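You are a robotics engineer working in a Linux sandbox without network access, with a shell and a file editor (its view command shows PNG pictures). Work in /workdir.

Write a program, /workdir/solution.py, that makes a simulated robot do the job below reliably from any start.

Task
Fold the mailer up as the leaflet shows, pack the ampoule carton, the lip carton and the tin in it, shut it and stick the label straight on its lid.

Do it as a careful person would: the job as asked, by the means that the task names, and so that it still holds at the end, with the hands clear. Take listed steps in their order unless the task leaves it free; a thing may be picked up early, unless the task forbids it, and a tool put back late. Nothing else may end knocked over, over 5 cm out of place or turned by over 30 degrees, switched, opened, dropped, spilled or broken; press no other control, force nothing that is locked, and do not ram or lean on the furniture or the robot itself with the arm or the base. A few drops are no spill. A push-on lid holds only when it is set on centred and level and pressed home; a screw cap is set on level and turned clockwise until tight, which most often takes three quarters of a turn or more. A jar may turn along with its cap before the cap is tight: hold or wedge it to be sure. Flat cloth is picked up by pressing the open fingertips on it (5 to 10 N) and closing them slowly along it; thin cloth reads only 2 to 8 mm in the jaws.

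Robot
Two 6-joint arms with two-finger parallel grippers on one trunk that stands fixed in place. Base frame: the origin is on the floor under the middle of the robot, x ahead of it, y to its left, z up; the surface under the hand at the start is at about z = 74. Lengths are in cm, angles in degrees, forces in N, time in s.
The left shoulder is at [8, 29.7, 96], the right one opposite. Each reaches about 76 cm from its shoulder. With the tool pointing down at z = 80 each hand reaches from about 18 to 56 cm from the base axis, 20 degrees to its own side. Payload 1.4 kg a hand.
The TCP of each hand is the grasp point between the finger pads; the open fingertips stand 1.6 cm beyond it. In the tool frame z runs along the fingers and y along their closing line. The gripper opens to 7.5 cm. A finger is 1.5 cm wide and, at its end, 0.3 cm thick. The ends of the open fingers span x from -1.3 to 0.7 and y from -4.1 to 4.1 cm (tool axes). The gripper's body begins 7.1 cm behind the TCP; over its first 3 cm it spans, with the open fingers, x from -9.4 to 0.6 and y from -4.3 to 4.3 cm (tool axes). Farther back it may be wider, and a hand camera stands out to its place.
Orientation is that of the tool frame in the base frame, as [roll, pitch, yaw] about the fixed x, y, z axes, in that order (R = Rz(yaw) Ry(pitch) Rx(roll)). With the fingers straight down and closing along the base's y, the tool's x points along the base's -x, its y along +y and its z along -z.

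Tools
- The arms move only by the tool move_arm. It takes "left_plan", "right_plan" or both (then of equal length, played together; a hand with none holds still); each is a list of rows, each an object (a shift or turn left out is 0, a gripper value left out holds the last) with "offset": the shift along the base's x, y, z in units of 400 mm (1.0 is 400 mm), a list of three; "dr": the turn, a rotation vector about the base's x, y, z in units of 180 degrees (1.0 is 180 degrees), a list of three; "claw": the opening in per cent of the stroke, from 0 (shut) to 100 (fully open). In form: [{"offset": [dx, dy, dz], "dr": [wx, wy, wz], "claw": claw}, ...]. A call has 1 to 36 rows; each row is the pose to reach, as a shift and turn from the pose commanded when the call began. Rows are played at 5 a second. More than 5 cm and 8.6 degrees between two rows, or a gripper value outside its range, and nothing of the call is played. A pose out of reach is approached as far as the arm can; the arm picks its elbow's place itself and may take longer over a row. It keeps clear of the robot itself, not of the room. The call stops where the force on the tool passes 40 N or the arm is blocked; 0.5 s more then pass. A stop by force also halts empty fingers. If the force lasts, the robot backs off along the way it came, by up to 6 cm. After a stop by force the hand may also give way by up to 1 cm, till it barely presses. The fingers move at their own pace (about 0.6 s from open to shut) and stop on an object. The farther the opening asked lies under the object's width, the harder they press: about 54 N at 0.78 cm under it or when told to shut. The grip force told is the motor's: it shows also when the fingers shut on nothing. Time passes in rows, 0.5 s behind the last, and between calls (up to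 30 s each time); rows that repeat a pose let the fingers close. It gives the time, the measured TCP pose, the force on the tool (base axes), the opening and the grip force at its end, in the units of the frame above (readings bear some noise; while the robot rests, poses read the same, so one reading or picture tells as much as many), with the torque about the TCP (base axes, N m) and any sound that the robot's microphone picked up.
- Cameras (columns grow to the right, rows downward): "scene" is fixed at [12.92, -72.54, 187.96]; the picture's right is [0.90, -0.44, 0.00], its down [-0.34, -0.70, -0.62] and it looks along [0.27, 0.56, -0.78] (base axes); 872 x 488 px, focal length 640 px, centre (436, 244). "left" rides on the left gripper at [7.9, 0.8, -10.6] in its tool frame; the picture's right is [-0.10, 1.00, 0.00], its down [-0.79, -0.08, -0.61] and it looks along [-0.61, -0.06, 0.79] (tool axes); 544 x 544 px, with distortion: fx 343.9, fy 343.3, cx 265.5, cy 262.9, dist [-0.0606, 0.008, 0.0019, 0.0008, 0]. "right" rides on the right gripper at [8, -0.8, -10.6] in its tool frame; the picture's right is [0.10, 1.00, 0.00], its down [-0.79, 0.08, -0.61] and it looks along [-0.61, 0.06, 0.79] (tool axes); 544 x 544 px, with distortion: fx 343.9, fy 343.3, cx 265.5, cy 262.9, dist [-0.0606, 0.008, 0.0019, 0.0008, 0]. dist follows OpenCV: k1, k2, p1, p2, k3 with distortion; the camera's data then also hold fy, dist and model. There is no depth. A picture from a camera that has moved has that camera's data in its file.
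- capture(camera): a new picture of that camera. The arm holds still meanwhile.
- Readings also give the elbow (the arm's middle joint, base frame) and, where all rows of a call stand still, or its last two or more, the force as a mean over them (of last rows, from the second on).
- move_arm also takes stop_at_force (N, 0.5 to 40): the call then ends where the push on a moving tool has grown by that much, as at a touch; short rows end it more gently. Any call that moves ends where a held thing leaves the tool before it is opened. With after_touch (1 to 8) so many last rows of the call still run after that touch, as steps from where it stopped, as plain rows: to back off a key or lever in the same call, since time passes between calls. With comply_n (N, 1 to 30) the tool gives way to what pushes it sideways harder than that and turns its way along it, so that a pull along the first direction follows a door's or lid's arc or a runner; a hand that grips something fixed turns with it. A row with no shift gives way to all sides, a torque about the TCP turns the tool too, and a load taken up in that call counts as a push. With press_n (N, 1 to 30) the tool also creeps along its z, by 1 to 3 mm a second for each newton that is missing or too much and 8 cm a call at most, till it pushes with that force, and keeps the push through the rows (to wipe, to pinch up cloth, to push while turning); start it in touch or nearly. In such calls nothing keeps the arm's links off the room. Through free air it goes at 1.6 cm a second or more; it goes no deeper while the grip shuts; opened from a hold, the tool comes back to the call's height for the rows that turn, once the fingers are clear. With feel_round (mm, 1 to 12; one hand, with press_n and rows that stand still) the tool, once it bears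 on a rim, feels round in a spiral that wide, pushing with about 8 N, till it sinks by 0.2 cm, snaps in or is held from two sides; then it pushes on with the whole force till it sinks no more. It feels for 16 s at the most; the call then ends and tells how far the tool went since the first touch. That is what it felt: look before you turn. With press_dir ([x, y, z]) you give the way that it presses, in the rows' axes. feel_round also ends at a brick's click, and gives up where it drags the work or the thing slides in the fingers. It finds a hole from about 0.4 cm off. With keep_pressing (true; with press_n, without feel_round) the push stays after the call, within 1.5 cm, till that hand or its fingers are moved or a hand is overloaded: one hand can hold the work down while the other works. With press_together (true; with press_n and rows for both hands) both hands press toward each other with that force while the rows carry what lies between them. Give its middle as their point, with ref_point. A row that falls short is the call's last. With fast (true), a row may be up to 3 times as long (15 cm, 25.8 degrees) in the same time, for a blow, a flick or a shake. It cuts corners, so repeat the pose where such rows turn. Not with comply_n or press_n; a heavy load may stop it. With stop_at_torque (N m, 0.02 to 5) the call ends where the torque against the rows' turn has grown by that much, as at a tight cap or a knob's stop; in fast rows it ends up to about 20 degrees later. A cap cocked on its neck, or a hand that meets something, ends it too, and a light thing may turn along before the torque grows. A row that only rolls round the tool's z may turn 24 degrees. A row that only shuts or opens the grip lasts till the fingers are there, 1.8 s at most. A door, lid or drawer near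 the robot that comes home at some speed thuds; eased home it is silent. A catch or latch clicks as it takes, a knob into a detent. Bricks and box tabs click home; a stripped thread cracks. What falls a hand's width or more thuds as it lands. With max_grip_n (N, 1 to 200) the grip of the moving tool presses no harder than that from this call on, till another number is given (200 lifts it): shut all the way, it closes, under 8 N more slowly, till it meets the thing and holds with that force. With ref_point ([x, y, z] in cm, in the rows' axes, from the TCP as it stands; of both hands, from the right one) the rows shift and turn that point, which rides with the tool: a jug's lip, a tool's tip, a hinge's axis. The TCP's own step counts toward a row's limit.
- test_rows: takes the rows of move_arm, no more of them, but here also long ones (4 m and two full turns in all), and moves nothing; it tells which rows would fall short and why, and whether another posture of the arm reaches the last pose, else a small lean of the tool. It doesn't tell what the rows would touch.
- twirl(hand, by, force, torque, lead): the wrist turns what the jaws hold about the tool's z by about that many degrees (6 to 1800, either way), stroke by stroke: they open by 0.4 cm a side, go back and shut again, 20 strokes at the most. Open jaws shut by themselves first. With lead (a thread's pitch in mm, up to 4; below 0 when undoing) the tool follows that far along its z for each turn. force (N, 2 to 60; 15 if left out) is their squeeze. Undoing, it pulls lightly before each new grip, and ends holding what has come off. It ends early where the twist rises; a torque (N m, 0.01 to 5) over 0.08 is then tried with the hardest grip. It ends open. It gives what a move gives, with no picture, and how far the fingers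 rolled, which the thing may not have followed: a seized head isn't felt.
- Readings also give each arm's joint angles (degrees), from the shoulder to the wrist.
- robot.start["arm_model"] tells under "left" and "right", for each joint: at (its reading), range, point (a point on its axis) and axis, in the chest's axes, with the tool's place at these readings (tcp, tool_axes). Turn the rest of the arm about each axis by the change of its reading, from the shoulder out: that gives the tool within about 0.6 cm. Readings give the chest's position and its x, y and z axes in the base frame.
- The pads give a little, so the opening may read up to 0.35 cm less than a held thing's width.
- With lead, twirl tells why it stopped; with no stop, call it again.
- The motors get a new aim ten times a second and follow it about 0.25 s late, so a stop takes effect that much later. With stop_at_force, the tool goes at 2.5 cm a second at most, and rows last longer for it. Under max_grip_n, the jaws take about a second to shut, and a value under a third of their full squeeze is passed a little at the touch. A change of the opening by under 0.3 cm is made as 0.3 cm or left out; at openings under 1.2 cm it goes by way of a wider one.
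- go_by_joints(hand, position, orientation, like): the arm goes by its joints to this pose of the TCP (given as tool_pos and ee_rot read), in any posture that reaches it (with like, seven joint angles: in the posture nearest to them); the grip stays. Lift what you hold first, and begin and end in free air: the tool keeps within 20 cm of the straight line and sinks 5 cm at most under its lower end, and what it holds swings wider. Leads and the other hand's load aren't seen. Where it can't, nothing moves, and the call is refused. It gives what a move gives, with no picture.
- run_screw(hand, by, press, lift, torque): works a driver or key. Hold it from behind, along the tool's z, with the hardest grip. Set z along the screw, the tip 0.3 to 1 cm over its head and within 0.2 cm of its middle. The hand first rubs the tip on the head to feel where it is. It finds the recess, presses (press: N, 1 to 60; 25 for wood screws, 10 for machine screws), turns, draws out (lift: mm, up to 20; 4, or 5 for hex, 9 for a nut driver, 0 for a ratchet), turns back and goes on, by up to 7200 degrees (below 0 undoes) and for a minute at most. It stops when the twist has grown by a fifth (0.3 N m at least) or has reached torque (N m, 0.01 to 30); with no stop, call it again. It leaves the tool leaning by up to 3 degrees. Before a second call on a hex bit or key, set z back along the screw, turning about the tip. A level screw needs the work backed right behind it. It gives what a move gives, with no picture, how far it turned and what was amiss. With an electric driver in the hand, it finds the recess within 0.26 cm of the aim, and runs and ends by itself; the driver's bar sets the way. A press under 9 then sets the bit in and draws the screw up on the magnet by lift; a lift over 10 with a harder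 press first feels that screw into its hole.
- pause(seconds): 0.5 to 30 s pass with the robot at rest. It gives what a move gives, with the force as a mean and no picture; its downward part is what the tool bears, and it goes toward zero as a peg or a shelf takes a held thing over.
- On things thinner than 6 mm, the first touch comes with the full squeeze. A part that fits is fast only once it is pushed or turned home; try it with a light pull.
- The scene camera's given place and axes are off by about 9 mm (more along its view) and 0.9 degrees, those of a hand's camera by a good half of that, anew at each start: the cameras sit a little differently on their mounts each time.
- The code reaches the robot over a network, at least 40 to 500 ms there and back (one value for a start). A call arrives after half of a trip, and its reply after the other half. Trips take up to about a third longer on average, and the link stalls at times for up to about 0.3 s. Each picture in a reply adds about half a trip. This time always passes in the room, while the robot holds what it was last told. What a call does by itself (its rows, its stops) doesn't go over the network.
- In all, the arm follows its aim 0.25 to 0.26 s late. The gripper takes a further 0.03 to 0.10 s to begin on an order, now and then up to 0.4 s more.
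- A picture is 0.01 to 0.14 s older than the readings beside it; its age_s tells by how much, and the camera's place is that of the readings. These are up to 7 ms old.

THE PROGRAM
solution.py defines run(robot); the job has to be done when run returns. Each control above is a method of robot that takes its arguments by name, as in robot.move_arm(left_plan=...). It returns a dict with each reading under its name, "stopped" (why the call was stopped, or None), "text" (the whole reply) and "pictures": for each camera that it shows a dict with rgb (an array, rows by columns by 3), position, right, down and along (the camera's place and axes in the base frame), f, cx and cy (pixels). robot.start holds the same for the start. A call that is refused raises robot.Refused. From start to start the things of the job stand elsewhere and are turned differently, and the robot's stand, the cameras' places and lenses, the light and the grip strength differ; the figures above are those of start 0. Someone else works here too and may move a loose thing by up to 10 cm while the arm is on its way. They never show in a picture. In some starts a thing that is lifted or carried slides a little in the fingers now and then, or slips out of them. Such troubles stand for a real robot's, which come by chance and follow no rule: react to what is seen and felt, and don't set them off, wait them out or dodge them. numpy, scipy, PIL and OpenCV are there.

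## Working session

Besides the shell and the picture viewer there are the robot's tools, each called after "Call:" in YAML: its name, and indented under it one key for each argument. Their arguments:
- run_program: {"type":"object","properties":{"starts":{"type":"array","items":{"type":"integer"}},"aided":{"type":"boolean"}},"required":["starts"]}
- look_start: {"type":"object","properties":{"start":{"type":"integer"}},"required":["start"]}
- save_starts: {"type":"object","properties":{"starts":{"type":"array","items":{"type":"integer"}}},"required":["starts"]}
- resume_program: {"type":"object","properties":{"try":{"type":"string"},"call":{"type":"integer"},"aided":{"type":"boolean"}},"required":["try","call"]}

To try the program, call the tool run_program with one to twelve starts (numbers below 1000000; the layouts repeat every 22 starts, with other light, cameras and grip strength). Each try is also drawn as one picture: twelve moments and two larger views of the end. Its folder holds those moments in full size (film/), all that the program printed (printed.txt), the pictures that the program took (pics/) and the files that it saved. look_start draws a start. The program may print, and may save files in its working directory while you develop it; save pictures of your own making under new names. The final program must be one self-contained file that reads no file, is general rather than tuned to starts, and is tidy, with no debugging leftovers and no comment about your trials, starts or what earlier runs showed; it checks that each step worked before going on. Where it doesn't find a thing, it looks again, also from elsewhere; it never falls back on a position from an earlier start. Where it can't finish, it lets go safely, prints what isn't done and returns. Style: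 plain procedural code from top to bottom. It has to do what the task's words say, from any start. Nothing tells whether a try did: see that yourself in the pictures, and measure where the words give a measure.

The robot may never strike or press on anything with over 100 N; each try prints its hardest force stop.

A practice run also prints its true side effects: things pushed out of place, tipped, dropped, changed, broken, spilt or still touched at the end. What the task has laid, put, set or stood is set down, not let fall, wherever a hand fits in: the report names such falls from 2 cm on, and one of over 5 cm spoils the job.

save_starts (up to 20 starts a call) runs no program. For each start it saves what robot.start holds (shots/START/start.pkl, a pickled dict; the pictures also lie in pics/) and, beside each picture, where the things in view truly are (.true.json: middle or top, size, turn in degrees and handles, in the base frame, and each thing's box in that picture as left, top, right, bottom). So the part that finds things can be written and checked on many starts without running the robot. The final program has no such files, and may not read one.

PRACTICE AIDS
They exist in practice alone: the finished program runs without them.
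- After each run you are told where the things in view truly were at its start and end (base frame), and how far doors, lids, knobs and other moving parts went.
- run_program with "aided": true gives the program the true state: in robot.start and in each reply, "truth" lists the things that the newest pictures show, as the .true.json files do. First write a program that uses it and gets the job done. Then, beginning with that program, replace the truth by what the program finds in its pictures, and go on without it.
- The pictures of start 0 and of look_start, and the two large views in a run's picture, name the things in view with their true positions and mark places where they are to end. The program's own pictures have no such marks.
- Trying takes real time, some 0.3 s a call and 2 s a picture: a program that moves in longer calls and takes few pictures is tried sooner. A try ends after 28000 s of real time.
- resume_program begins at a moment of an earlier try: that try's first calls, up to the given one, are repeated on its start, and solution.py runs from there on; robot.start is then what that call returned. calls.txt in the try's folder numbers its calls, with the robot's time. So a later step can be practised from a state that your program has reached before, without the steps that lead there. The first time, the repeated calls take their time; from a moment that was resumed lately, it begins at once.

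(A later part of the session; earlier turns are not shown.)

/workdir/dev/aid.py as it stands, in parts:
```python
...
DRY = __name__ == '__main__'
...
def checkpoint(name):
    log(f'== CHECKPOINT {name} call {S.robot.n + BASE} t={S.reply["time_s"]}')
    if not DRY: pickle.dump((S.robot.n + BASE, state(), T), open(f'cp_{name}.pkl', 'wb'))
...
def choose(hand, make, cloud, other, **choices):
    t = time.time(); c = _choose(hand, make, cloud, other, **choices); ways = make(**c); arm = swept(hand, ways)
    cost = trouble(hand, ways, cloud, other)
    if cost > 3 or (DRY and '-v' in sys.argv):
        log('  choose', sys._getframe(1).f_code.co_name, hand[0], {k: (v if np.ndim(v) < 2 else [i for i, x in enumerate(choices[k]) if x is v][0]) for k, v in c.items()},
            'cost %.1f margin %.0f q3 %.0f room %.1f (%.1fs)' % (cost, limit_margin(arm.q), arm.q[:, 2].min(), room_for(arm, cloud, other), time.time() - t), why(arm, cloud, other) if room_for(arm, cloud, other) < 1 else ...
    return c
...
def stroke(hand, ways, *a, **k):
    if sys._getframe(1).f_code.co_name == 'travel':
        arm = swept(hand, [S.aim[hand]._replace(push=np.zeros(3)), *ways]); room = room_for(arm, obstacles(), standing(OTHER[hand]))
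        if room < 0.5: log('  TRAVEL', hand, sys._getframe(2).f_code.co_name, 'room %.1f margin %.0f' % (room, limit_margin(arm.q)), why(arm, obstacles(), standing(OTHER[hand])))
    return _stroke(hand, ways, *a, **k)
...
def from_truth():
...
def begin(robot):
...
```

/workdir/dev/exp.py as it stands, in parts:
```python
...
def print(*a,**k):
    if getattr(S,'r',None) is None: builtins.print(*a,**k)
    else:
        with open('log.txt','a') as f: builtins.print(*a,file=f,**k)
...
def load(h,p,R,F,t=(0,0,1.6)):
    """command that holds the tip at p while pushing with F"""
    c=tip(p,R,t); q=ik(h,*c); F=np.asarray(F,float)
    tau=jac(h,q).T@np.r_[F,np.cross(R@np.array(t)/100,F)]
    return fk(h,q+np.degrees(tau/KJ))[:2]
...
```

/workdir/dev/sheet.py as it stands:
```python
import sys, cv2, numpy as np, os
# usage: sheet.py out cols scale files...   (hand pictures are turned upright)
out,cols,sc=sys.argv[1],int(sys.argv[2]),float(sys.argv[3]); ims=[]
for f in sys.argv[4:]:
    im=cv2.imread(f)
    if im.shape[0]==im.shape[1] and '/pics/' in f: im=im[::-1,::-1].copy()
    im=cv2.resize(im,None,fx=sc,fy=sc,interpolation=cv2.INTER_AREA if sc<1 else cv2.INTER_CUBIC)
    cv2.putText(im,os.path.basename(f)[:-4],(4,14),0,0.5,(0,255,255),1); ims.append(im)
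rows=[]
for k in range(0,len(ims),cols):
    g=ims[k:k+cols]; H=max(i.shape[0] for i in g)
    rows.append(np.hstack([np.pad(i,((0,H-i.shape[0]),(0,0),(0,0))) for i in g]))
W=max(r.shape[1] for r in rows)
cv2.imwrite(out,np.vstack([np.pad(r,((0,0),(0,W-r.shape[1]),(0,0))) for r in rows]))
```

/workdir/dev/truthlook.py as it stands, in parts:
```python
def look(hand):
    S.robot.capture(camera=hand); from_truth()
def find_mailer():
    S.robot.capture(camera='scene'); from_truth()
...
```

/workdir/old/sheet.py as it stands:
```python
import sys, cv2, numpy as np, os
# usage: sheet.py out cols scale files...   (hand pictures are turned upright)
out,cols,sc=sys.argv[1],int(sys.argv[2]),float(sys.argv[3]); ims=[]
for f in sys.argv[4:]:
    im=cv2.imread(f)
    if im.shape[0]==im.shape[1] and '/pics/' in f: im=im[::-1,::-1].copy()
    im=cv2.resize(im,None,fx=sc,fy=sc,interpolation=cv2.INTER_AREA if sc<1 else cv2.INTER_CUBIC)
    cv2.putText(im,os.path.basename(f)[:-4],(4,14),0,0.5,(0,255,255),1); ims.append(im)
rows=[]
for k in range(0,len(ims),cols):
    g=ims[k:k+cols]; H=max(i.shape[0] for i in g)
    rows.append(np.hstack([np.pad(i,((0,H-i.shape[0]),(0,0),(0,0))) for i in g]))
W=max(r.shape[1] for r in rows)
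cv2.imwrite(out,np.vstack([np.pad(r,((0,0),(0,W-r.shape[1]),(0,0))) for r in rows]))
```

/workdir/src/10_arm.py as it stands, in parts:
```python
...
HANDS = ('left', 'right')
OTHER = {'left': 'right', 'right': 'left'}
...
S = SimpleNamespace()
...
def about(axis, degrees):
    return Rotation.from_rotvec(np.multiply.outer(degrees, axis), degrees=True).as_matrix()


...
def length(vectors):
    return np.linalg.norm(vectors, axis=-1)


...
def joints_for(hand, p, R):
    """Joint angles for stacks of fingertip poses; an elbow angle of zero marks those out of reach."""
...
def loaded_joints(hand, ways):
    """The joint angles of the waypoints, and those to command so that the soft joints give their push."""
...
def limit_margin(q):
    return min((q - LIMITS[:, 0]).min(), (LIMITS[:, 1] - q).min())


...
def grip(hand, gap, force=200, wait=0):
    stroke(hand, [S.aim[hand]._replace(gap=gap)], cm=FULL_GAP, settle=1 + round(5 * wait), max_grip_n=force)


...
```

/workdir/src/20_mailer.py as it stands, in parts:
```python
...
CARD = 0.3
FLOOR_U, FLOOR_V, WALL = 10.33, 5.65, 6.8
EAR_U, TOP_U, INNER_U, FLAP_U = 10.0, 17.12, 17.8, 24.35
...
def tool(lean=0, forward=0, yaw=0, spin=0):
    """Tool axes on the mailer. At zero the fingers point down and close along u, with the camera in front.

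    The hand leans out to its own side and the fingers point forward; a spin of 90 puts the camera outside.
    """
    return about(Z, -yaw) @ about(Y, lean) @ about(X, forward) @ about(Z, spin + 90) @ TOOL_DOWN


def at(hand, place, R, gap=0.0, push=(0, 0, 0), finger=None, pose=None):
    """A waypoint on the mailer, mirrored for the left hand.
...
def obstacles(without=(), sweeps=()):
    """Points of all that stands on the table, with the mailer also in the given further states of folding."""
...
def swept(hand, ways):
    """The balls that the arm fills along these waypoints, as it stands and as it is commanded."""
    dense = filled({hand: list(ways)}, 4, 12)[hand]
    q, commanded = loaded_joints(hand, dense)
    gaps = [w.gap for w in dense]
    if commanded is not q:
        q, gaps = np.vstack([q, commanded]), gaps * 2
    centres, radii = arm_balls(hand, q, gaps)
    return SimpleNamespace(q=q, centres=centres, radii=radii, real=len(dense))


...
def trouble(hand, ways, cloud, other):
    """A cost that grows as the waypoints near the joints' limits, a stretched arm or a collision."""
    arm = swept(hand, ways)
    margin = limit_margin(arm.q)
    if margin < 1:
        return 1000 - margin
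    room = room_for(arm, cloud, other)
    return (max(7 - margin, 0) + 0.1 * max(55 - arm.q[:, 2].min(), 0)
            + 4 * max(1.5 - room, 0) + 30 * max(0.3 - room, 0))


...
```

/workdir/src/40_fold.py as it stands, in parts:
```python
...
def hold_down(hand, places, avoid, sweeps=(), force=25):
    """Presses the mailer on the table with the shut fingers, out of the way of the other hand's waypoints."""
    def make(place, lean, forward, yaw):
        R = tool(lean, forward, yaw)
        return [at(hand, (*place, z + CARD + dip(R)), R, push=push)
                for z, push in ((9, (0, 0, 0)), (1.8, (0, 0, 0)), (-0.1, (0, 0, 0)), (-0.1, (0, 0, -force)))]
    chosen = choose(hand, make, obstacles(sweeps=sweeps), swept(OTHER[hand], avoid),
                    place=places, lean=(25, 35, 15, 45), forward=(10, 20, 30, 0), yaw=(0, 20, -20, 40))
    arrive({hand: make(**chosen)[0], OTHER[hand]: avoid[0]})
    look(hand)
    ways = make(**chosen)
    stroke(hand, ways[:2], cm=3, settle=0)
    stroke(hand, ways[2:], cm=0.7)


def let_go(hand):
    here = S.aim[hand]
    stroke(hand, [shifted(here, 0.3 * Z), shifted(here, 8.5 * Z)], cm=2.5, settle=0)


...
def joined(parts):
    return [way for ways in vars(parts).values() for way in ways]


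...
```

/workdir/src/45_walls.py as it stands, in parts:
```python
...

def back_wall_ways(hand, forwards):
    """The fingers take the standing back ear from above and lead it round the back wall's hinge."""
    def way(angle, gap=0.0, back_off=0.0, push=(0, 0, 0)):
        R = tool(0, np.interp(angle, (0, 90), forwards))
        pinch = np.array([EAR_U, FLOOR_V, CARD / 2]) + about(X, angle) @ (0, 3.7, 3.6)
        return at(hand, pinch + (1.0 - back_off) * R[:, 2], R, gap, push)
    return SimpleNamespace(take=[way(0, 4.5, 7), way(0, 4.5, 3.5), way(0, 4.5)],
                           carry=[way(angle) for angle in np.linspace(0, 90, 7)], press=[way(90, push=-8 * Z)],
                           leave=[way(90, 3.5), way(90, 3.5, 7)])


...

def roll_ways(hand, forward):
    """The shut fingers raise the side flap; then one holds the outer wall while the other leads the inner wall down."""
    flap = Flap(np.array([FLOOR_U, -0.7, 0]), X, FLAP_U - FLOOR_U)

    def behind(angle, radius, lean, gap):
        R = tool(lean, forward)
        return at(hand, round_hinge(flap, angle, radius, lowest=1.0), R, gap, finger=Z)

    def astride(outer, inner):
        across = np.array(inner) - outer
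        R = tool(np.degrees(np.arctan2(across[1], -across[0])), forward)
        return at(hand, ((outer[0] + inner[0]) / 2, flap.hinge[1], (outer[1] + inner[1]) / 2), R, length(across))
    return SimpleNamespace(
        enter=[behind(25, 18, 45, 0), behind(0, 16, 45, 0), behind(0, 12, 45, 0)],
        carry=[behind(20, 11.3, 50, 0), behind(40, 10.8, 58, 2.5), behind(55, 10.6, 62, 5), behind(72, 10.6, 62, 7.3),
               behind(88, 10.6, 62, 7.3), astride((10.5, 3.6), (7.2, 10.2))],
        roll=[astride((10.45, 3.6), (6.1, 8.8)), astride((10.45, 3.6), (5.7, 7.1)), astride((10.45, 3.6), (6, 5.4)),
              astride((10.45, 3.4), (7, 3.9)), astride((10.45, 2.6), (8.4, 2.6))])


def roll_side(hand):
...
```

Call:
resume_program:
  try: "runs/024_start1"
  call: 12
  aided: true

```text
start 1: the program ran to its end; ended at 60 s after 34 calls; force stops 0; side effects: gift is still touched; picture: runs/034_start1/film.png
truly, at the start (base frame, cm): mailer middle [40.7, -3.7, 74.1], turned -99.0 degrees; ampoule carton middle [54.5, 28.5, 75.2], turned -88.0 degrees; mailer inside top [41.1, -3.8, 74.3], turned -99.0 degrees; lip carton middle [36.5, 28.5, 75.2], turned -88.0 degrees; tin middle [43.8, 28.5, 75.2], turned -90.0 degrees; label middle [47.0, -42.6, 81.5], turned -90.0 degrees; label feeder middle [51.3, -42.6, 77.7], turned -90.0 degrees; mailer right inner wall middle [37.5, -24.7, 74.1], turned to 0.0 degrees (shut 90.0, open 0.0); mailer right wall top middle [38.1, -21.0, 74.1], turned to 0.0 degrees (shut 90.0, open 0.0); goods tray middle [47.0, 28.5, 74.6], turned -90.0 degrees; mailer right outer wall middle [38.7, -17.3, 74.1], turned to -0.0 degrees (shut 90.0, open 0.0); mailer right front ear middle [30.0, -14.8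, 74.1], turned to -0.0 degrees (shut 90.0, open 0.0); mailer right back ear middle [47.6, -17.4, 74.1], turned to 0.0 degrees (shut 90.0, open 0.0); mailer left inner wall middle [43.9, 17.2, 74.1], turned to 0.0 degrees (shut 90.0, open 0.0); mailer left front ear middle [33.8, 10.0, 74.1], turned to -0.0 degrees (shut 90.0, open 0.0); mailer left wall top middle [43.4, 13.6, 74.1], turned to 0.0 degrees (shut 90.0, open 0.0)
truly, at the end (base frame, cm): mailer middle [40.5, -6.2, 74.1], turned -90.0 degrees; ampoule carton middle [54.5, 28.5, 75.2], turned -88.0 degrees; mailer inside top [40.9, -6.2, 74.3], turned -90.0 degrees; lip carton middle [36.5, 28.5, 75.2], turned -88.0 degrees; tin middle [43.8, 28.5, 75.2], turned -90.0 degrees; label middle [47.0, -42.6, 81.5], turned -90.0 degrees; mailer back wall middle [49.5, -6.3, 74.1], turned to 0.0 degrees (shut 90.0, open 0.0); mailer left outer wall middle [40.5, 7.5, 74.2], turned to 0.4 degrees (shut 90.0, open 0.0); mailer left back ear middle [49.4, 6.2, 74.2], turned to 0.2 degrees (shut 90.0, open 0.0); mailer front wall middle [31.4, -6.2, 74.2], turned to 0.0 degrees (shut 90.0, open 0.0); mailer right front ear middle [31.5, -18.7, 74.2], turned to 0.0 degrees (shut 90.0, open 0.0); mailer left wall top middle [40.5, 11.2, 74.2], turned to 0.1 degrees (shut 90.0, open 0.0); mailer left front ear middle [31.6, 6.3, 74.2], turned to 0.0 degrees (shut 90.0, open 0.0); mailer lid middle [58.4, -6.3, 74.2], turned to 0.0 degrees (shut 90.0, open 0.0); mailer left lid wing middle [58.5, 5.4, 74.2], turned to 0.1 degrees (shut 90.0, open 0.0); mailer left inner wall middle [40.6, 14.9, 74.2], turned to -0.1 degrees (shut 90.0, open 0.0)
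truly, parts that move: mailer right inner wall turns from 90 (shut) to 0 (open) degrees: 0 at the start, 0 to 0 on the way, -0 at the end; mailer right wall top turns from 90 (shut) to 0 (open) degrees: 0 at the start, -0.1 to 0 on the way, -0.1 at the end; mailer right outer wall turns from 90 (shut) to 0 (open) degrees: -0 at the start, -0 to 0.4 on the way, 0.3 at the end; mailer right front ear turns from 90 (shut) to 0 (open) degrees: -0 at the start, -0 to -0 on the way, 0 at the end; mailer right back ear turns from 90 (shut) to 0 (open) degrees: 0 at the start, 0 to 0.3 on the way, 0.3 at the end; mailer left inner wall turns from 90 (shut) to 0 (open) degrees: 0 at the start, -0.1 to 0 on the way, -0.1 at the end; mailer left front ear turns from 90 (shut) to 0 (open) degrees: -0 at the start, -0 to -0 on the way, 0 at the end; mailer left wall top turns from 90 (shut) to 0 (open) degrees: 0 at the start, 0 to 0.2 on the way, 0.1 at the end
```

```bash
cd /workdir && dev/lg
```

```text
runs/034_start1
#15 cap l 40.1,-6.2,-92 t0 
#16 hold_down l tip 2.8 2.9 2.4 err -0.2 -0.1 0.1 F 0 1 1 g0.0 | 40.1,-6.2,-92 t0 
#17 hold_down l tip 3.3 2.4 -0.2 err 0.3 -0.6 -0.6 F -1 3 22 g0.0 | 40.1,-6.2,-92 t0 
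#18 run l tip 3.2 2.1 -0.2 err 0.2 -0.9 -0.6 F -0 1 21 g0.0 | 40.1,-6.2,-92 t0 
#20 cap r 40.1,-6.2,-92 t0 
#23 cap r 40.1,-6.2,-92 t0 
floor edge -0.006568950823428288 -0.025206951371747444
-2 39.0 [  5.42 -12.32   0.18] [-7.5, -2.6, -3.6] 0.0 edge z 0.00 cmd 0.06 [1.8, 0.8, 23.1]
1 39.9 [  5.43 -12.31   0.3 ] [-5.0, 0.2, -3.3] 0.9 edge z 0.11 cmd 0.41 [2.5, -0.2, 21.7]
4 40.7 [  5.45 -12.3    0.71] [-4.0, -0.2, -4.0] 4.1 edge z 0.49 cmd 0.77 [2.1, 0.9, 22.1]
7 41.6 [  5.43 -12.29   1.  ] [-4.8, 0.1, -4.7] 6.6 edge z 0.78 cmd 1.12 [1.9, 0.7, 21.0]
10 42.4 [  5.46 -12.23   1.28] [-6.0, 0.1, -5.0] 9.0 edge z 1.06 cmd 1.47 [2.2, -0.2, 21.8]
13 43.3 [ 4.55 -9.68  2.71] [0.1, 0.7, -2.9] 0.0 edge z 0.00 cmd 1.82 [2.0, 0.7, 21.0]
#31 cap r 40.1,-6.2,-92 t0 
#33 cap r 40.1,-6.2,-92 t0 
#36 cap r 40.1,-6.2,-92 t0 
floor edge -0.06471297275078312 -0.2057002562787799
-2 51.9 [  5.8  -12.11   0.19] [-8.3, 0.4, -2.2] 0.7 edge z 0.08 cmd -0.00 [4.8, -1.0, 20.9]
1 52.7 [  5.8  -12.09   0.24] [-8.2, -1.1, -3.6] 1.0 edge z 0.12 cmd 0.35 [4.1, -0.4, 20.1]
4 53.6 [  5.8  -12.02   0.59] [-8.7, -0.1, -4.3] 4.1 edge z 0.49 cmd 0.71 [3.2, 0.3, 22.0]
7 54.5 [  5.83 -12.01   0.95] [-7.7, -0.6, -2.6] 6.9 edge z 0.82 cmd 1.06 [3.5, 1.0, 21.4]
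10 55.3 [  5.83 -11.91   1.21] [-8.3, -1.4, -3.9] 9.3 edge z 1.10 cmd 1.42 [3.3, 0.2, 20.1]
13 56.2 [  5.85 -11.89   1.45] [-4.9, 1.1, -5.5] 11.2 edge z 1.32 cmd 1.76 [3.9, 1.1, 21.4]
16 57.2 [  5.89 -11.74   1.74] [-6.8, -0.3, -5.5] 13.5 edge z 1.59 cmd 2.11 [3.9, 0.6, 21.2]
20 58.1 [ 3.49 -6.75  3.32] [0.8, 1.2, -1.1] 0.0 edge z 0.00 cmd 2.56 [3.3, -0.4, 21.5]
#46 cap r 40.5,-6.2,-90 t0 
```

```bash
cd /workdir
cat > v/reach.py <<'E'
import sys; sys.argv=['x','1']
exec(open('/workdir/src/10_arm.py').read()+open('/workdir/src/20_mailer.py').read())
import json
for k in range(22):
    th={}
    for c in ('scene','left','right'):
        for t in json.load(open(f'/workdir/shots/{k}/pics/000_{c}.true.json'))['things']: th[t['name']]=t
    f=lambda n: '%5.1f %5.1f %4.0f'%(*th[n]['centre'][:2],th[n]['yaw']) if n in th else '-'*16
    print(k,'mailer',f('mailer'),'| label',f('label'),'| tray',f('goods tray'),'| edge %.1f'%(th['label']['centre'][0]-21.5 if 'label' in th else 0))
S.slip={h:np.zeros(3) for h in HANDS}; S.twist={h:np.eye(3) for h in HANDS}
for x in (32,36,40):
  for y in (-12,-4,4):
    S.mailer=np.array([x,y,-90]); out=[]
    for a in (0,27,90):
        p=np.array([10,5.65,0.15])+about(X,a)@(0,4.2,3.2)
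        ok=[f for f in range(-60,80,3) if limit_margin(joints_for('right',*[np.array([v]) for v in at('right',p+tool(0,f)[:,2],tool(0,f))[:2]]))>3]
        out.append((a,ok[0],ok[-1]) if ok else None)
    print(x,y,out)
E
python3 v/reach.py
```

```text
0 mailer  41.0   0.2  -74 | label  50.7 -33.2 -111 | tray  52.0  38.5  -90 | edge 29.2
1 mailer  40.7  -3.7  -99 | label  47.0 -42.6  -90 | tray  47.0  28.5  -90 | edge 25.5
2 mailer  33.9  -6.2  -92 | label  41.7 -43.3  -69 | tray ---------------- | edge 20.2
3 mailer  33.4  -3.6  -97 | label  41.6 -39.6  -84 | tray  39.3  30.9   90 | edge 20.1
4 mailer  38.0   5.7  -65 | label  47.1 -34.2  -70 | tray  47.3  38.9  -92 | edge 25.6
5 mailer  44.5  -6.1  -65 | label  51.3 -42.8  -88 | tray  51.7  28.7  -90 | edge 29.8
6 mailer  49.0 -19.3  -46 | label  56.7 -49.5  -88 | tray ---------------- | edge 35.2
7 mailer  46.5   5.7 -103 | label  51.3 -34.9  -87 | tray  52.0  38.5  -90 | edge 29.8
8 mailer  34.8   1.2 -107 | label  41.4 -33.4  -70 | tray  42.5  38.3  -85 | edge 19.9
9 mailer  32.8   0.9  -99 | label  42.1 -36.4  -92 | tray ---------------- | edge 20.6
10 mailer  41.5  10.0  138 | label  41.8 -27.6  -81 | tray  42.2  43.2  -87 | edge 20.3
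11 mailer  47.5   4.0  141 | label  47.3 -34.1  -83 | tray  41.2  38.0  147 | edge 25.8
12 mailer  47.5   3.6  -51 | label  55.8 -28.7  -79 | tray ---------------- | edge 34.3
13 mailer  39.2  -7.3  -85 | label  46.1 -43.4  -93 | tray ---------------- | edge 24.6
14 mailer  34.9  -8.5 -114 | label  42.3 -46.7 -100 | tray  42.0  23.5  -90 | edge 20.8
15 mailer  39.1  -0.8 -144 | label  41.0 -38.1  -79 | tray  42.0  33.5  -90 | edge 19.5
16 mailer  41.1  -0.4  -86 | label  45.7 -34.3  -93 | tray  45.2  33.6   88 | edge 24.2
17 mailer  39.3  -9.8  -70 | label  47.2 -43.5 -115 | tray ---------------- | edge 25.7
18 mailer  38.3   7.3  -58 | label  47.0 -36.0  -71 | tray  43.9  39.8   98 | edge 25.5
19 mailer  38.8   5.8 -109 | label  46.3 -35.6  -87 | tray ---------------- | edge 24.8
20 mailer  47.5   1.1    9 | label  45.9 -29.1  -95 | tray  47.0  43.5  -90 | edge 24.4
21 mailer  47.3   1.8  -95 | label  56.9 -31.7  -93 | tray ---------------- | edge 35.4
32 -12 [(0, -24, 66), (27, -27, 66), (90, -36, 57)]
32 -4 [(0, -21, 72), (27, -24, 72), (90, -33, 69)]
32 4 [(0, -15, 78), (27, -18, 78), (90, -30, 78)]
36 -12 [(0, -15, 69), (27, -18, 69), (90, -30, 63)]
36 -4 [(0, -12, 72), (27, -15, 75), (90, -27, 69)]
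36 4 [(0, -6, 78), (27, -9, 78), (90, -21, 78)]
40 -12 [(0, -9, 72), (27, -12, 72), (90, -21, 66)]
40 -4 [(0, -3, 75), (27, -9, 75), (90, -18, 72)]
40 4 [(0, 3, 78), (27, 0, 78), (90, -12, 78)]
```

```bash
cd /workdir && python3 - <<'E'
s=open('src/45_walls.py').read()
a=s.index('def back_wall_ways'); b=s.index('def roll_ways')
new='''def back_wall_ways(hand, start, end, forward):
    """The fingers take the standing back ear from above and turn with it round the back wall's hinge."""
    def way(angle, gap=0.0, back_off=0.0):
        R = tool(0, forward + angle - start)
        pinch = np.array([EAR_U + 0.2, FLOOR_V, CARD / 2]) + about(X, angle) @ (0, 4.3, 3.0)
        return at(hand, pinch + (1.2 - back_off) * R[:, 2], R, gap)
    return SimpleNamespace(take=[way(start, 4, 7), way(start, 4, 4), way(start, 4)],
                           carry=[way(angle) for angle in np.linspace(start, end, 9)],
                           back=[way(angle) for angle in np.linspace(end, 0.5 * (end - 5), 4)],
                           leave=[way(0.5 * (end - 5), 4), way(0.5 * (end - 5), 4, 7)])


def raise_back_wall(hand):
    cloud = obstacles(without=[hand + ' back ear', 'back wall', 'lid', 'tuck flap', hand + ' wing'])
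    stages = [(0, 60), (27, 92)]

    def make(forward):
        return [way for start, end in stages for way in joined(back_wall_ways(hand, start, end, forward))]
    forward = choose(hand, make, cloud, None, forward=(-10, -6, -2, 2))['forward']
    hold_down(OTHER[hand], [(1, 0), (3, 0), (5, 0)], make(forward), [{'back wall': angle} for angle in (30, 60, 75, 90)], force=20)
    for start, end in stages:
        stroke(hand, back_wall_ways(hand, S.folds.get('back wall', 0), end, forward).take[:1], cm=3)
        look(hand)
        ways = back_wall_ways(hand, S.folds.get('back wall', 0), end, forward)
        stroke(hand, ways.take, cm=2)
        grip(hand, 0, force=40)
        stroke(hand, ways.carry, degrees=5)
        look(hand)
        if end < 90:
            stroke(hand, ways.back)
            grip(hand, 4)
            stroke(hand, ways.leave, cm=2.5)
    let_go(OTHER[hand])


'''
open('src/45_walls.py','w').write(s[:a]+new+s[b:])
E
cat > dev/t3.py <<'E'
def run(robot):
    begin(robot); from_truth()
    raise_back_wall('right'); S.folds['back wall'] = 90; find_mailer(); checkpoint('back')
    roll_side('left'); checkpoint('rolled')
    grip('left', 3); look('left'); grip('right', 3, wait=1); look('right'); find_mailer()
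E
dev/mk dev/t3.py -r runs/024_start1/cp_flat.pkl -d 1 -v
```

```text
--- start 1
  choose raise_back_wall r {'forward': -2} cost 19.3 margin 7 q3 37 room -0.1 (0.0s) cloud 7.9 ball 36 row 40/43 at [20.  5.  1.] table -0.1 beam 4.5
  choose hold_down l {'place': (1, 0), 'lean': 25, 'forward': 30, 'yaw': 0} cost 0.0 margin 58 q3 108 room 1.7 (0.0s)   return _stroke(hand, ways, *a, **k)
  File "/workdir/solution.py", line 233, in stroke
    if not move({hand: ways}, cm, **options):
           ~~~~^^^^^^^^^^^^^^^^^^^^^^^^^^^^^
  File "/workdir/solution.py", line 831, in move
    ok = _move(plans, *a, **k)
  File "/workdir/solution.py", line 217, in move
    rows = filled({hand: commands(hand, ways) for hand, ways in dense.items()}, 4.6, 8.3)
                         ~~~~~~~~^^^^^^^^^^^^
  File "/workdir/solution.py", line 198, in commands
    raise Failed(f'the {hand} hand cannot reach a place')
Failed: the right hand cannot reach a place
```

```bash
cd /workdir && python3 - <<'E'
s=open('src/45_walls.py').read()
s=s.replace("(0, 4.3, 3.0)","(0, 4.9, 2.9)").replace("stages = [(0, 60), (27, 92)]","stages = [(0, 64), (29, 91)]")
s=s.replace("            stroke(hand, ways.leave, cm=2.5)\n","            stroke(hand, ways.leave, cm=2.5)\n            if DRY: S.folds['back wall'] = 29\n")
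open('src/45_walls.py','w').write(s)
E
dev/mk dev/t3.py -r runs/024_start1/cp_flat.pkl -d 1 -v
```

```text
--- start 1
  choose raise_back_wall r {'forward': 2} cost 5.3 margin 17 q3 49 room 0.3 (0.0s) cloud 8.1 ball 36 row 40/43 at [20.  5.  1.] table 0.3 beam 4.6
  choose hold_down l {'place': (1, 0), 'lean': 25, 'forward': 30, 'yaw': 0} cost 0.0 margin 58 q3 108 room 1.7 (0.0s) 
  choose roll_side l {'forward': 24} cost 14.7 margin 35 q3 103 room 0.0 (0.0s) cloud 0.0 ball 44 row 2/20 at [-28.  -2.   2.] table 4.2 beam 8.4 arm 9.4
dry ok 63.0 s 44 calls 12 looks
```

```bash
cd /workdir && sed -i 's/forward=(-10, -6, -2, 2))/forward=(-2,))/' src/45_walls.py && dev/mk dev/t3.py -r runs/024_start1/cp_flat.pkl -d 1
```

```text
--- start 1
  choose raise_back_wall r {'forward': -2} cost 6.2 margin 4 q3 30 room 1.3 (0.0s) 
  choose roll_side l {'forward': 24} cost 14.7 margin 35 q3 103 room 0.0 (0.0s) cloud 0.0 ball 44 row 2/20 at [-28.  -2.   2.] table 4.2 beam 8.4 arm 8.7
dry ok 63.0 s 44 calls 12 looks
```

Call:
resume_program:
  try: "runs/024_start1"
  call: 121
  aided: true

```text
start 1: the program crashed; ended at 228 s after 5 calls; force stops 0; side effects: gift is still touched; picture: runs/035_start1/film.png
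truly, at the start (base frame, cm): mailer middle [40.7, -3.7, 74.1], turned -99.0 degrees; ampoule carton middle [54.5, 28.5, 75.2], turned -88.0 degrees; mailer inside top [41.1, -3.8, 74.3], turned -99.0 degrees; lip carton middle [36.5, 28.5, 75.2], turned -88.0 degrees; tin middle [43.8, 28.5, 75.2], turned -90.0 degrees; label middle [47.0, -42.6, 81.5], turned -90.0 degrees; label feeder middle [51.3, -42.6, 77.7], turned -90.0 degrees; mailer right inner wall middle [37.5, -24.7, 74.1], turned to 0.0 degrees (shut 90.0, open 0.0); mailer right wall top middle [38.1, -21.0, 74.1], turned to 0.0 degrees (shut 90.0, open 0.0); goods tray middle [47.0, 28.5, 74.6], turned -90.0 degrees; mailer right outer wall middle [38.7, -17.3, 74.1], turned to -0.0 degrees (shut 90.0, open 0.0); mailer right front ear middle [30.0, -14.8, 74.1], turned to -0.0 degrees (shut 90.0, open 0.0); mailer right back ear middle [47.6, -17.4, 74.1], turned to 0.0 degrees (shut 90.0, open 0.0); mailer left inner wall middle [43.9, 17.2, 74.1], turned to 0.0 degrees (shut 90.0, open 0.0); mailer left front ear middle [33.8, 10.0, 74.1], turned to -0.0 degrees (shut 90.0, open 0.0); mailer left wall top middle [43.4, 13.6, 74.1], turned to 0.0 degrees (shut 90.0, open 0.0)
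truly, at the end (base frame, cm): mailer middle [40.4, -6.4, 74.1], turned -92.0 degrees; ampoule carton middle [54.5, 28.5, 75.2], turned -88.0 degrees; mailer inside top [40.8, -6.5, 74.3], turned -92.0 degrees; lip carton middle [36.5, 28.5, 75.2], turned -88.0 degrees; tin middle [43.8, 28.5, 75.2], turned -90.0 degrees; label middle [47.0, -42.6, 81.5], turned -90.0 degrees; mailer right back ear middle [49.1, -16.4, 76.7], turned to 96.0 degrees (shut 90.0, open 0.0); mailer front wall middle [31.4, -6.2, 74.2], turned to 0.8 degrees (shut 90.0, open 0.0); mailer back wall middle [49.5, -6.7, 74.1], turned to 0.0 degrees (shut 90.0, open 0.0); mailer left outer wall middle [40.8, 7.3, 74.2], turned to 0.2 degrees (shut 90.0, open 0.0); mailer right lid wing middle [58.0, -18.7, 74.2], turned to 0.1 degrees (shut 90.0, open 0.0); mailer left back ear middle [49.6, 3.0, 76.7], turned to 96.0 degrees (shut 90.0, open 0.0); mailer left front ear middle [31.9, 6.3, 74.2], turned to 0.0 degrees (shut 90.0, open 0.0); mailer right outer wall middle [40.0, -20.2, 74.2], turned to 0.1 degrees (shut 90.0, open 0.0); mailer left wall top middle [40.9, 11.0, 74.2], turned to 6.0 degrees (shut 90.0, open 0.0); mailer lid middle [58.4, -7.0, 74.2], turned to 0.0 degrees (shut 90.0, open 0.0)
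truly, parts that move: mailer right inner wall turns from 90 (shut) to 0 (open) degrees: 0 at the start, 0 to 0 on the way, 0 at the end; mailer right wall top turns from 90 (shut) to 0 (open) degrees: 0 at the start, 0 to 7.2 on the way, 7.2 at the end; mailer right outer wall turns from 90 (shut) to 0 (open) degrees: -0 at the start, -0 to 0.2 on the way, 0.1 at the end; mailer right front ear turns from 90 (shut) to 0 (open) degrees: -0 at the start, -0 to 0.1 on the way, 0.1 at the end; mailer right back ear turns from 90 (shut) to 0 (open) degrees: 0 at the start, 0 to 96 on the way, 96 at the end; mailer left inner wall turns from 90 (shut) to 0 (open) degrees: 0 at the start, 0 to 13.7 on the way, 13.7 at the end; mailer left front ear turns from 90 (shut) to 0 (open) degrees: -0 at the start, -0 to -0 on the way, 0 at the end; mailer left wall top turns from 90 (shut) to 0 (open) degrees: 0 at the start, 0 to 6 on the way, 6 at the end
Traceback (most recent call last):
  File "solution.py", line 905, in run
    raise_back_wall('right'); S.folds['back wall'] = 90; find_mailer(); checkpoint('back')
    ~~~~~~~~~~~~~~~^^^^^^^^^
  File "solution.py", line 736, in raise_back_wall
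    hold_down(OTHER[hand], [(1, 0), (3, 0), (5, 0)], make(forward), [{'back wall': angle} for angle in (30, 60, 75, 90)], force=20)
    ~~~~~~~~~^^^^^^^^^^^^^^^^^^^^^^^^^^^^^^^^^^^^^^^^^^^^^^^^^^^^^^^^^^^^^^^^^^^^^^^^^^^^^^^^^^^^^^^^^^^^^^^^^^^^^^^^^^^^^^^^^^^^^^
  File "solution.py", line 571, in hold_down
    stroke(hand, ways[2:], cm=0.7)
    ~~~~~~^^^^^^^^^^^^^^^^^^^^^^^^
  File "solution.py", line 858, in stroke
    return _stroke(hand, ways, *a, **k)
  File "solution.py", line 234, in stroke
    raise Failed(f'the {hand} hand was stopped on its way')
<run_path>.Failed: the left hand was stopped on its way
```

```bash
cd /workdir && dev/lg; ls runs/035*/pics/*.png
```

```text
runs/035_start1
  choose raise_back_wall r {'forward': -2} cost 6.2 margin 4 q3 30 room 1.3 (0.0s) 
#124 cap l 40.3,-6.3,-92 t0 lbe:96 rbe:96 rwT:7
#125 hold_down l tip 1.0 -0.4 2.4 err 0.0 -0.4 -0.0 F -1 0 3 g0.0 | 40.3,-6.3,-92 t0 lbe:96 lwT:6 rbe:96
   TEXT stopped in row 10 (left hand): the arm was blocked (hand on something outside); the commanded pose is now the measured one ['stopped in row 10 (left hand): the arm was blocked (hand on somethi
#126 hold_down l tip 0.6 -0.3 0.9 err -0.4 -0.3 0.4 F 1 1 2 g0.0 | 40.4,-6.4,-92 t0 lbe:96 lwT:6 rbe:96
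  File "solution.py", line 571, in hold_down
    stroke(hand, ways[2:], cm=0.7)
    ~~~~~~^^^^^^^^^^^^^^^^^^^^^^^^
  File "solution.py", line 858, in stroke
    return _stroke(hand, ways, *a, **k)
  File "solution.py", line 234, in stroke
    raise Failed(f'the {hand} hand was stopped on its way')
<run_path>.Failed: the left hand was stopped on its way
runs/035_start1/pics/155_left.png
```

```bash
cd /workdir && grep -h TEXT runs/035*/log.txt | cut -c1-600; cat > v/defl.py <<'E'
import pickle,glob,numpy as np
np.set_printoptions(precision=1,suppress=True)
for f in sorted(glob.glob('/workdir/runs/0[23]*/qs.pkl')):
    Q=pickle.load(open(f,'rb'))
    d=np.array([(q[1][1]-q[1][0])[0] for q in Q])
    print(f[14:24], np.abs(d).max(0))
exec(open('/workdir/src/10_arm.py').read()+open('/workdir/src/20_mailer.py').read())
S.slip={h:np.zeros(3) for h in HANDS}; S.twist={h:np.eye(3) for h in HANDS}; S.mailer=np.array([40.3,-6.3,-92])
q,c=loaded_joints('left',[at('left',(1,0,0.5),tool(25,30),push=(0,0,-20))]); print(q,c-q)
E
python3 v/defl.py
```

```text
   TEXT stopped in row 10 (left hand): the arm was blocked (hand on something outside); the commanded pose is now the measured one ['stopped in row 10 (left hand): the arm was blocked (hand on something outside); the commanded pose is now the measured one']
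024_start1 [ 2.4  8.7  4.9  8.9 14.8  3.6]
025_start1 [ 1.2  8.7  4.5  7.3 14.8  3.6]
026_start1 [ 1.5  6.5  4.   8.7 10.6  2.6]
027_start1 [ 0.   4.9  3.2 11.7  2.8  1.9]
028_start1 [0. 0. 0. 0. 0. 0.]
029_start1 [0.  7.5 4.3 8.1 8.3 2.3]
030_start1 [1.  7.2 3.8 5.4 9.8 2.3]
031_start1 [ 1.1  7.5  3.8  6.9 15.8  3.9]
032_start1 [ 0.   7.6  3.5  2.2 16.7  3.9]
033_start1 [ 1.1  7.4  3.8  8.5 13.   3.2]
034_start1 [ 1.3  7.2  4.2 10.3 11.8  2.9]
035_start1 [0. 0. 0. 0. 0. 0.]
[[ 43.2  41.1 112.5 -11.8  93.1  46.9]] [[ 0.   6.8  4.3 15.6  2.  -2.1]]
```

```bash
cd /workdir && python3 - <<'E'
s=open('src/20_mailer.py').read()
s=s.replace("""    gaps = [w.gap for w in dense]
    if commanded is not q:""","""    gaps, strain = [w.gap for w in dense], length((commanded - q)[:, 3:] * (1.4, 1, 0.5)).max()
    if commanded is not q:""")
s=s.replace("radii=radii, real=len(dense))","radii=radii, real=len(dense), strain=strain)")
s=s.replace("""    return (max(7 - margin, 0) + 0.1 * max(55 - arm.q[:, 2].min(), 0)
""","""    return (max(7 - margin, 0) + 0.1 * max(55 - arm.q[:, 2].min(), 0) + 0.3 * max(arm.strain - 9, 0) + 5 * max(arm.strain - 16, 0)
""")
s=s.replace("near the joints' limits, a stretched arm or a collision","near the joints' limits, a stretched arm, a strained wrist or a collision")
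open('src/20_mailer.py','w').write(s)
s=open('src/40_fold.py').read()
s=s.replace("lean=(25, 35, 15, 45), forward=(10, 20, 30, 0), yaw=(0, 20, -20, 40))","lean=(20, 30, 10, 40), forward=(10, 0, 20, -10), yaw=(0, -25, 25, -50, 50))")
open('src/40_fold.py','w').write(s)
s=open('dev/aid.py').read()
s=s.replace("'cost %.1f margin %.0f q3 %.0f room %.1f (%.1fs)' % (cost, limit_margin(arm.q), arm.q[:, 2].min(),","'cost %.1f margin %.0f q3 %.0f strain %.0f room %.1f (%.1fs)' % (cost, limit_margin(arm.q), arm.q[:, 2].min(), arm.strain,")
open('dev/aid.py','w').write(s)
E
sed -i 's/\[(1, 0), (3, 0), (5, 0)\], make/[(1, -1.5), (3, -1.5), (5, -1.5)], make/' src/45_walls.py
dev/mk dev/t3.py -r runs/024_start1/cp_flat.pkl -d 1 -v
```

```text
--- start 1
  choose raise_back_wall r {'forward': -2} cost 6.2 margin 4 q3 30 strain 0 room 1.3 (0.0s) 
  choose hold_down l {'place': (1, -1.5), 'lean': 20, 'forward': 20, 'yaw': 0} cost 2.9 margin 65 q3 97 strain 15 room 1.2 (0.6s) 
  choose roll_side l {'forward': 24} cost 14.7 margin 35 q3 103 strain 0 room 0.0 (0.0s) cloud 0.0 ball 44 row 2/20 at [-28.  -2.   2.] table 4.2 beam 8.4 arm 8.7
dry ok 62.2 s 44 calls 12 looks
```

Call:
resume_program:
  try: "runs/024_start1"
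  call: 121
  aided: true

```text
start 1: the program ran to its end; ended at 284 s after 44 calls; force stops 0; side effects: gift left side is still touched; gift left inner is still touched; picture: runs/036_start1/film.png
truly, at the start (base frame, cm): mailer middle [40.7, -3.7, 74.1], turned -99.0 degrees; ampoule carton middle [54.5, 28.5, 75.2], turned -88.0 degrees; mailer inside top [41.1, -3.8, 74.3], turned -99.0 degrees; lip carton middle [36.5, 28.5, 75.2], turned -88.0 degrees; tin middle [43.8, 28.5, 75.2], turned -90.0 degrees; label middle [47.0, -42.6, 81.5], turned -90.0 degrees; label feeder middle [51.3, -42.6, 77.7], turned -90.0 degrees; mailer right inner wall middle [37.5, -24.7, 74.1], turned to 0.0 degrees (shut 90.0, open 0.0); mailer right wall top middle [38.1, -21.0, 74.1], turned to 0.0 degrees (shut 90.0, open 0.0); goods tray middle [47.0, 28.5, 74.6], turned -90.0 degrees; mailer right outer wall middle [38.7, -17.3, 74.1], turned to -0.0 degrees (shut 90.0, open 0.0); mailer right front ear middle [30.0, -14.8, 74.1], turned to -0.0 degrees (shut 90.0, open 0.0); mailer right back ear middle [47.6, -17.4, 74.1], turned to 0.0 degrees (shut 90.0, open 0.0); mailer left inner wall middle [43.9, 17.2, 74.1], turned to 0.0 degrees (shut 90.0, open 0.0); mailer left front ear middle [33.8, 10.0, 74.1], turned to -0.0 degrees (shut 90.0, open 0.0); mailer left wall top middle [43.4, 13.6, 74.1], turned to 0.0 degrees (shut 90.0, open 0.0)
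truly, at the end (base frame, cm): mailer middle [40.4, -6.3, 74.1], turned -93.0 degrees; ampoule carton middle [54.5, 28.5, 75.2], turned -88.0 degrees; mailer inside top [40.8, -6.4, 74.3], turned -93.0 degrees; lip carton middle [36.5, 28.5, 75.2], turned -88.0 degrees; tin middle [43.8, 28.5, 75.2], turned -90.0 degrees; label middle [47.0, -42.6, 81.5], turned -90.0 degrees; mailer left inner wall middle [40.8, 2.1, 78.6], turned to 122.9 degrees (shut 90.0, open 0.0); mailer right back ear middle [43.6, -16.6, 77.9], turned to 89.6 degrees (shut 90.0, open 0.0); mailer left outer wall middle [41.0, 4.0, 77.6], turned to 90.1 degrees (shut 90.0, open 0.0); mailer left wall top middle [41.0, 3.8, 81.3], turned to 29.1 degrees (shut 90.0, open 0.0); mailer right outer wall middle [39.6, -20.1, 74.1], turned to -0.0 degrees (shut 90.0, open 0.0); mailer right wall top middle [39.3, -23.8, 74.2], turned to 7.2 degrees (shut 90.0, open 0.0); mailer right lid wing middle [47.9, -18.5, 86.2], turned to 0.1 degrees (shut 90.0, open 0.0); mailer left front ear middle [32.2, 6.7, 74.2], turned to 0.0 degrees (shut 90.0, open 0.0); mailer right inner wall middle [39.1, -27.2, 75.5], turned to 15.6 degrees (shut 90.0, open 0.0); mailer back wall middle [46.7, -6.7, 77.5], turned to 78.2 degrees (shut 90.0, open 0.0)
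truly, parts that move: mailer right inner wall turns from 90 (shut) to 0 (open) degrees: 0 at the start, 0 to 15.7 on the way, 15.6 at the end; mailer right wall top turns from 90 (shut) to 0 (open) degrees: 0 at the start, 0 to 7.2 on the way, 7.2 at the end; mailer right outer wall turns from 90 (shut) to 0 (open) degrees: -0 at the start, -0 to 0.2 on the way, -0 at the end; mailer right front ear turns from 90 (shut) to 0 (open) degrees: -0 at the start, -0 to 0.1 on the way, 0.1 at the end; mailer right back ear turns from 90 (shut) to 0 (open) degrees: 0 at the start, 0 to 96 on the way, 89.6 at the end; mailer left inner wall turns from 90 (shut) to 0 (open) degrees: 0 at the start, 0 to 134.2 on the way, 122.9 at the end; mailer left front ear turns from 90 (shut) to 0 (open) degrees: -0 at the start, -0 to -0 on the way, 0 at the end; mailer left wall top turns from 90 (shut) to 0 (open) degrees: 0 at the start, 0 to 38.5 on the way, 29.1 at the end
```

```bash
cd /workdir && dev/lg; ls runs/036*/pics/*.png
```

```text
runs/036_start1
  choose raise_back_wall r {'forward': -2} cost 6.2 margin 4 q3 30 strain 0 room 1.3 (0.0s) 
#124 cap l 40.3,-6.3,-92 t0 lbe:96 rbe:96 rwT:7
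#125 hold_down l tip 1.1 -1.9 2.4 err 0.1 -0.4 0.0 F -1 -0 2 g0.0 | 40.3,-6.3,-92 t0 lbe:96 lwT:6 rbe:96
#126 hold_down l tip 1.5 -2.4 0.1 err 0.5 -0.9 -0.4 F -1 2 22 g0.0 | 40.3,-6.3,-92 t0 lbe:96 lwT:6 rbe:96
#127 raise_back_wall r tip 10.2 10.7 8.9 err -0.0 -0.1 0.0 F 2 -8 -1 g3.96 | 40.3,-6.3,-92 t0 lbe:96 lwT:6 rbe:96
#128 cap r 40.3,-6.3,-92 t0 lbe:96 lwT:6 rbe:96
#129 raise_back_wall r tip 10.3 10.4 1.6 err 0.1 -0.1 -0.2 F 1 -5 2 g3.96 | 40.3,-6.3,-92 t0 lbe:96 rbe:96 rwT:7
#130 raise_back_wall r tip 10.0 10.3 1.5 err -0.2 -0.2 -0.3 F -2 7 2 g0.2 | 40.3,-6.3,-92 t0 lbe:96 rbe:90 rwT:7
#131 raise_back_wall r tip 9.7 6.3 5.3 err -0.5 0.0 0.0 F 0 1 5 g0.2 | 40.3,-6.3,-92 t0 bw:64 lbe:96 rbe:89 riw:16 rwT:7
#132 cap r 40.3,-6.3,-92 t0 bw:64 lbe:96 rbe:89 riw:16 rwT:7
#133 raise_back_wall r tip 9.9 9.1 3.8 err -0.3 0.0 -0.2 F -0 -3 -0 g0.2 | 40.3,-6.4,-92 t0 bw:30 lbe:96 rbe:90 rwT:7
#134 raise_back_wall r tip 10.0 9.1 3.9 err -0.2 0.1 -0.2 F -0 -2 1 g4.0 | 40.3,-6.4,-92 t0 bw:26 lbe:96 rbe:90 rwT:7
#135 raise_back_wall r tip 10.3 5.7 10.2 err 0.1 -0.1 -0.0 F -1 3 -0 g4.0 | 40.3,-6.4,-92 t0 bw:26 lbe:96 rbe:90 riw:16 rwT:7
#136 raise_back_wall r tip 10.2 5.4 11.6 err -0.0 0.0 -0.0 F -1 0 -0 g4.0 | 40.3,-6.4,-92 t0 bw:26 lbe:96 lwT:6 rbe:90 rwT:7
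#137 cap r 40.3,-6.4,-92 t0 bw:26 lbe:96 lwT:6 rbe:90 rwT:7
#138 raise_back_wall r tip 10.3 8.9 3.5 err 0.1 0.2 -0.2 F 0 -1 2 g4.0 | 40.3,-6.4,-92 t0 bw:26 lbe:96 rbe:90 rwT:7
#139 raise_back_wall r tip 10.0 8.7 3.1 err -0.2 -0.1 -0.6 F -1 -1 0 g0.2 | 40.3,-6.4,-93 t0 bw:25 lbe:96 rbe:90 rwT:7
#140 raise_back_wall r tip 9.7 3.8 4.6 err -0.5 0.0 0.1 F -1 2 4 g0.2 | 40.3,-6.4,-93 t0 bw:92 lbe:96 rbe:88 riw:16 rwT:7
#141 cap r 40.3,-6.4,-93 t0 bw:92 lbe:96 rbe:88 riw:16 rwT:7
#143 cap s 40.4,-6.5,-93 t0 bw:92 lbe:96 rbe:88 riw:16 rwT:7
== CHECKPOINT back call 143 t=255.7
  choose roll_side l {'forward': 28} cost 15.3 margin 32 q3 107 strain 0 room -0.0 (0.0s) cloud -0.0 ball 44 row 2/21 at [-28.  -1.   2.] table 4.0 beam 8.1 arm 8.7
#145 cap l 40.4,-6.5,-94 t0 bw:92 liw:14 rbe:88 riw:16 rwT:7
#146 roll_side l tip 22.7 -0.8 0.8 err 0.3 -0.1 -0.2 F 3 0 1 g0.0 | 40.4,-6.8,-94 t0 bw:92 liw:16 lwT:8 rbe:89 riw:16 rwT:7
#147 roll_side l tip 21.5 -0.4 3.6 err 0.4 0.3 -0.0 F 1 4 -3 g0.0 | 40.4,-6.8,-93 t0 bw:92 liw:22 low:6 lwT:12 rbe:89 riw:16 rwT:7
#148 roll_side l tip 20.1 -0.6 5.3 err 0.5 0.1 -0.4 F 4 0 1 g2.48 | 40.3,-6.8,-93 t0 bw:92 liw:27 low:19 lwT:16 rbe:89 riw:16 rwT:7
#149 roll_side l tip 18.3 -0.6 6.0 err 0.4 0.1 -0.3 F 3 0 3 g5.02 | 40.3,-6.9,-93 t0 bw:92 lbe:96 liw:30 low:31 lwT:18 rbe:89 riw:16 rwT:7
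#150 roll_side l tip 15.9 -0.6 6.7 err 0.1 0.1 -0.2 F 2 2 -2 g7.28 | 40.3,-6.9,-93 t0 bw:92 lbe:96 liw:26 low:52 lwT:16 rbe:89 rwT:7
#151 roll_side l tip 12.9 -0.7 7.6 err 0.0 -0.0 0.1 F 2 -0 -3 g7.28 | 40.3,-6.9,-93 t0 bw:92 lbe:96 liw:26 low:69 lwT:16 rbe:89 rwT:7
#152 roll_side l tip 9.0 -0.4 7.2 err 0.2 0.3 0.3 F 3 -2 3 g7.28 | 40.3,-6.9,-93 t0 bw:92 lbe:96 liw:28 llW:-4 low:87 lwT:17 rbe:89 rwT:7
#153 roll_side l tip 8.4 -0.3 6.9 err 0.1 0.4 0.7 F 5 -1 -2 g6.76 | 40.3,-6.9,-93 t0 bw:92 lbe:96 liw:41 llW:-4 low:90 lwT:22 rbe:89 rwT:7
#154 roll_side l tip 7.9 -0.1 6.4 err -0.2 0.6 1.0 F 2 1 -2 g5.92 | 40.4,-6.9,-93 t0 bw:92 lbe:96 liw:62 llW:-3 low:90 lwT:24 rbe:89 rwT:7
#155 roll_side l tip 7.6 0.1 5.6 err -0.6 0.8 1.1 F 3 -4 3 g4.76 | 40.4,-7.0,-93 t0 bw:92 lbe:96 liw:86 llW:-3 low:90 lwT:24 rbe:89 rwT:7
#156 roll_side l tip 7.9 0.0 4.6 err -0.8 0.7 1.0 F 2 -2 2 g3.52 | 40.4,-7.0,-93 t0 bw:91 lbe:96 liw:114 llW:-2 low:90 lwT:23 rbe:89 rwT:7
#157 roll_side l tip 8.5 0.1 3.9 err -0.9 0.8 1.3 F 3 -4 5 g2.06 | 40.3,-7.1,-93 t0 lbe:91 liw:134 llW:-2 low:90 lwT:25 rbe:90 rwT:7
#158 cap l 40.3,-7.1,-93 t0 bw:91 liw:134 llW:-2 low:90 lwT:25 rbe:90 rwT:7
#159 roll_side l tip 9.3 0.3 3.9 err -0.7 0.7 1.3 F 4 -5 5 g1.36 | 40.3,-7.1,-93 t0 bw:91 liw:132 llW:-3 low:91 lwT:37 rbe:90 rwT:7
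#160 cap l 40.3,-7.1,-93 t0 bw:91 liw:131 llW:-3 low:91 lwT:38 rbe:90 rwT:7
== CHECKPOINT rolled call 160 t=279.6
#161 run l tip 9.3 0.3 3.6 err -0.7 0.8 1.0 F 1 0 3 g3.02 | 40.3,-7.1,-93 t0 bw:91 liw:127 llW:-2 low:90 lwT:33 rbe:90 rwT:7
#162 cap l 40.3,-7.1,-93 t0 bw:91 liw:127 llW:-2 low:90 lwT:33 rbe:90 rwT:7
#163 run r tip 9.6 4.0 4.7 err 0.2 0.2 0.2 F 1 -1 1 g3.0 | 40.4,-6.3,-93 t0 bw:78 liw:123 low:90 lwT:29 rbe:90 riw:16 rwT:7
#164 cap r 40.4,-6.3,-93 t0 bw:78 liw:123 low:90 lwT:29 rbe:90 riw:16 rwT:7
#165 cap s 40.4,-6.3,-93 t0 bw:78 liw:123 low:90 lwT:29 rbe:90 riw:16 rwT:7
runs/036_start1/pics/155_left.png
runs/036_start1/pics/160_right.png
runs/036_start1/pics/164_right.png
runs/036_start1/pics/170_right.png
runs/036_start1/pics/174_right.png
runs/036_start1/pics/177_scene.png
runs/036_start1/pics/179_left.png
runs/036_start1/pics/193_left.png
runs/036_start1/pics/195_left.png
runs/036_start1/pics/197_left.png
runs/036_start1/pics/200_right.png
runs/036_start1/pics/201_scene.png
```

```bash
cd /workdir
python3 dev/sheet.py v/a.png 3 0.8 runs/036*/pics/{179_left,195_left,197_left,174_right,177_scene,201_scene}.png
```

```text
(no output)
```

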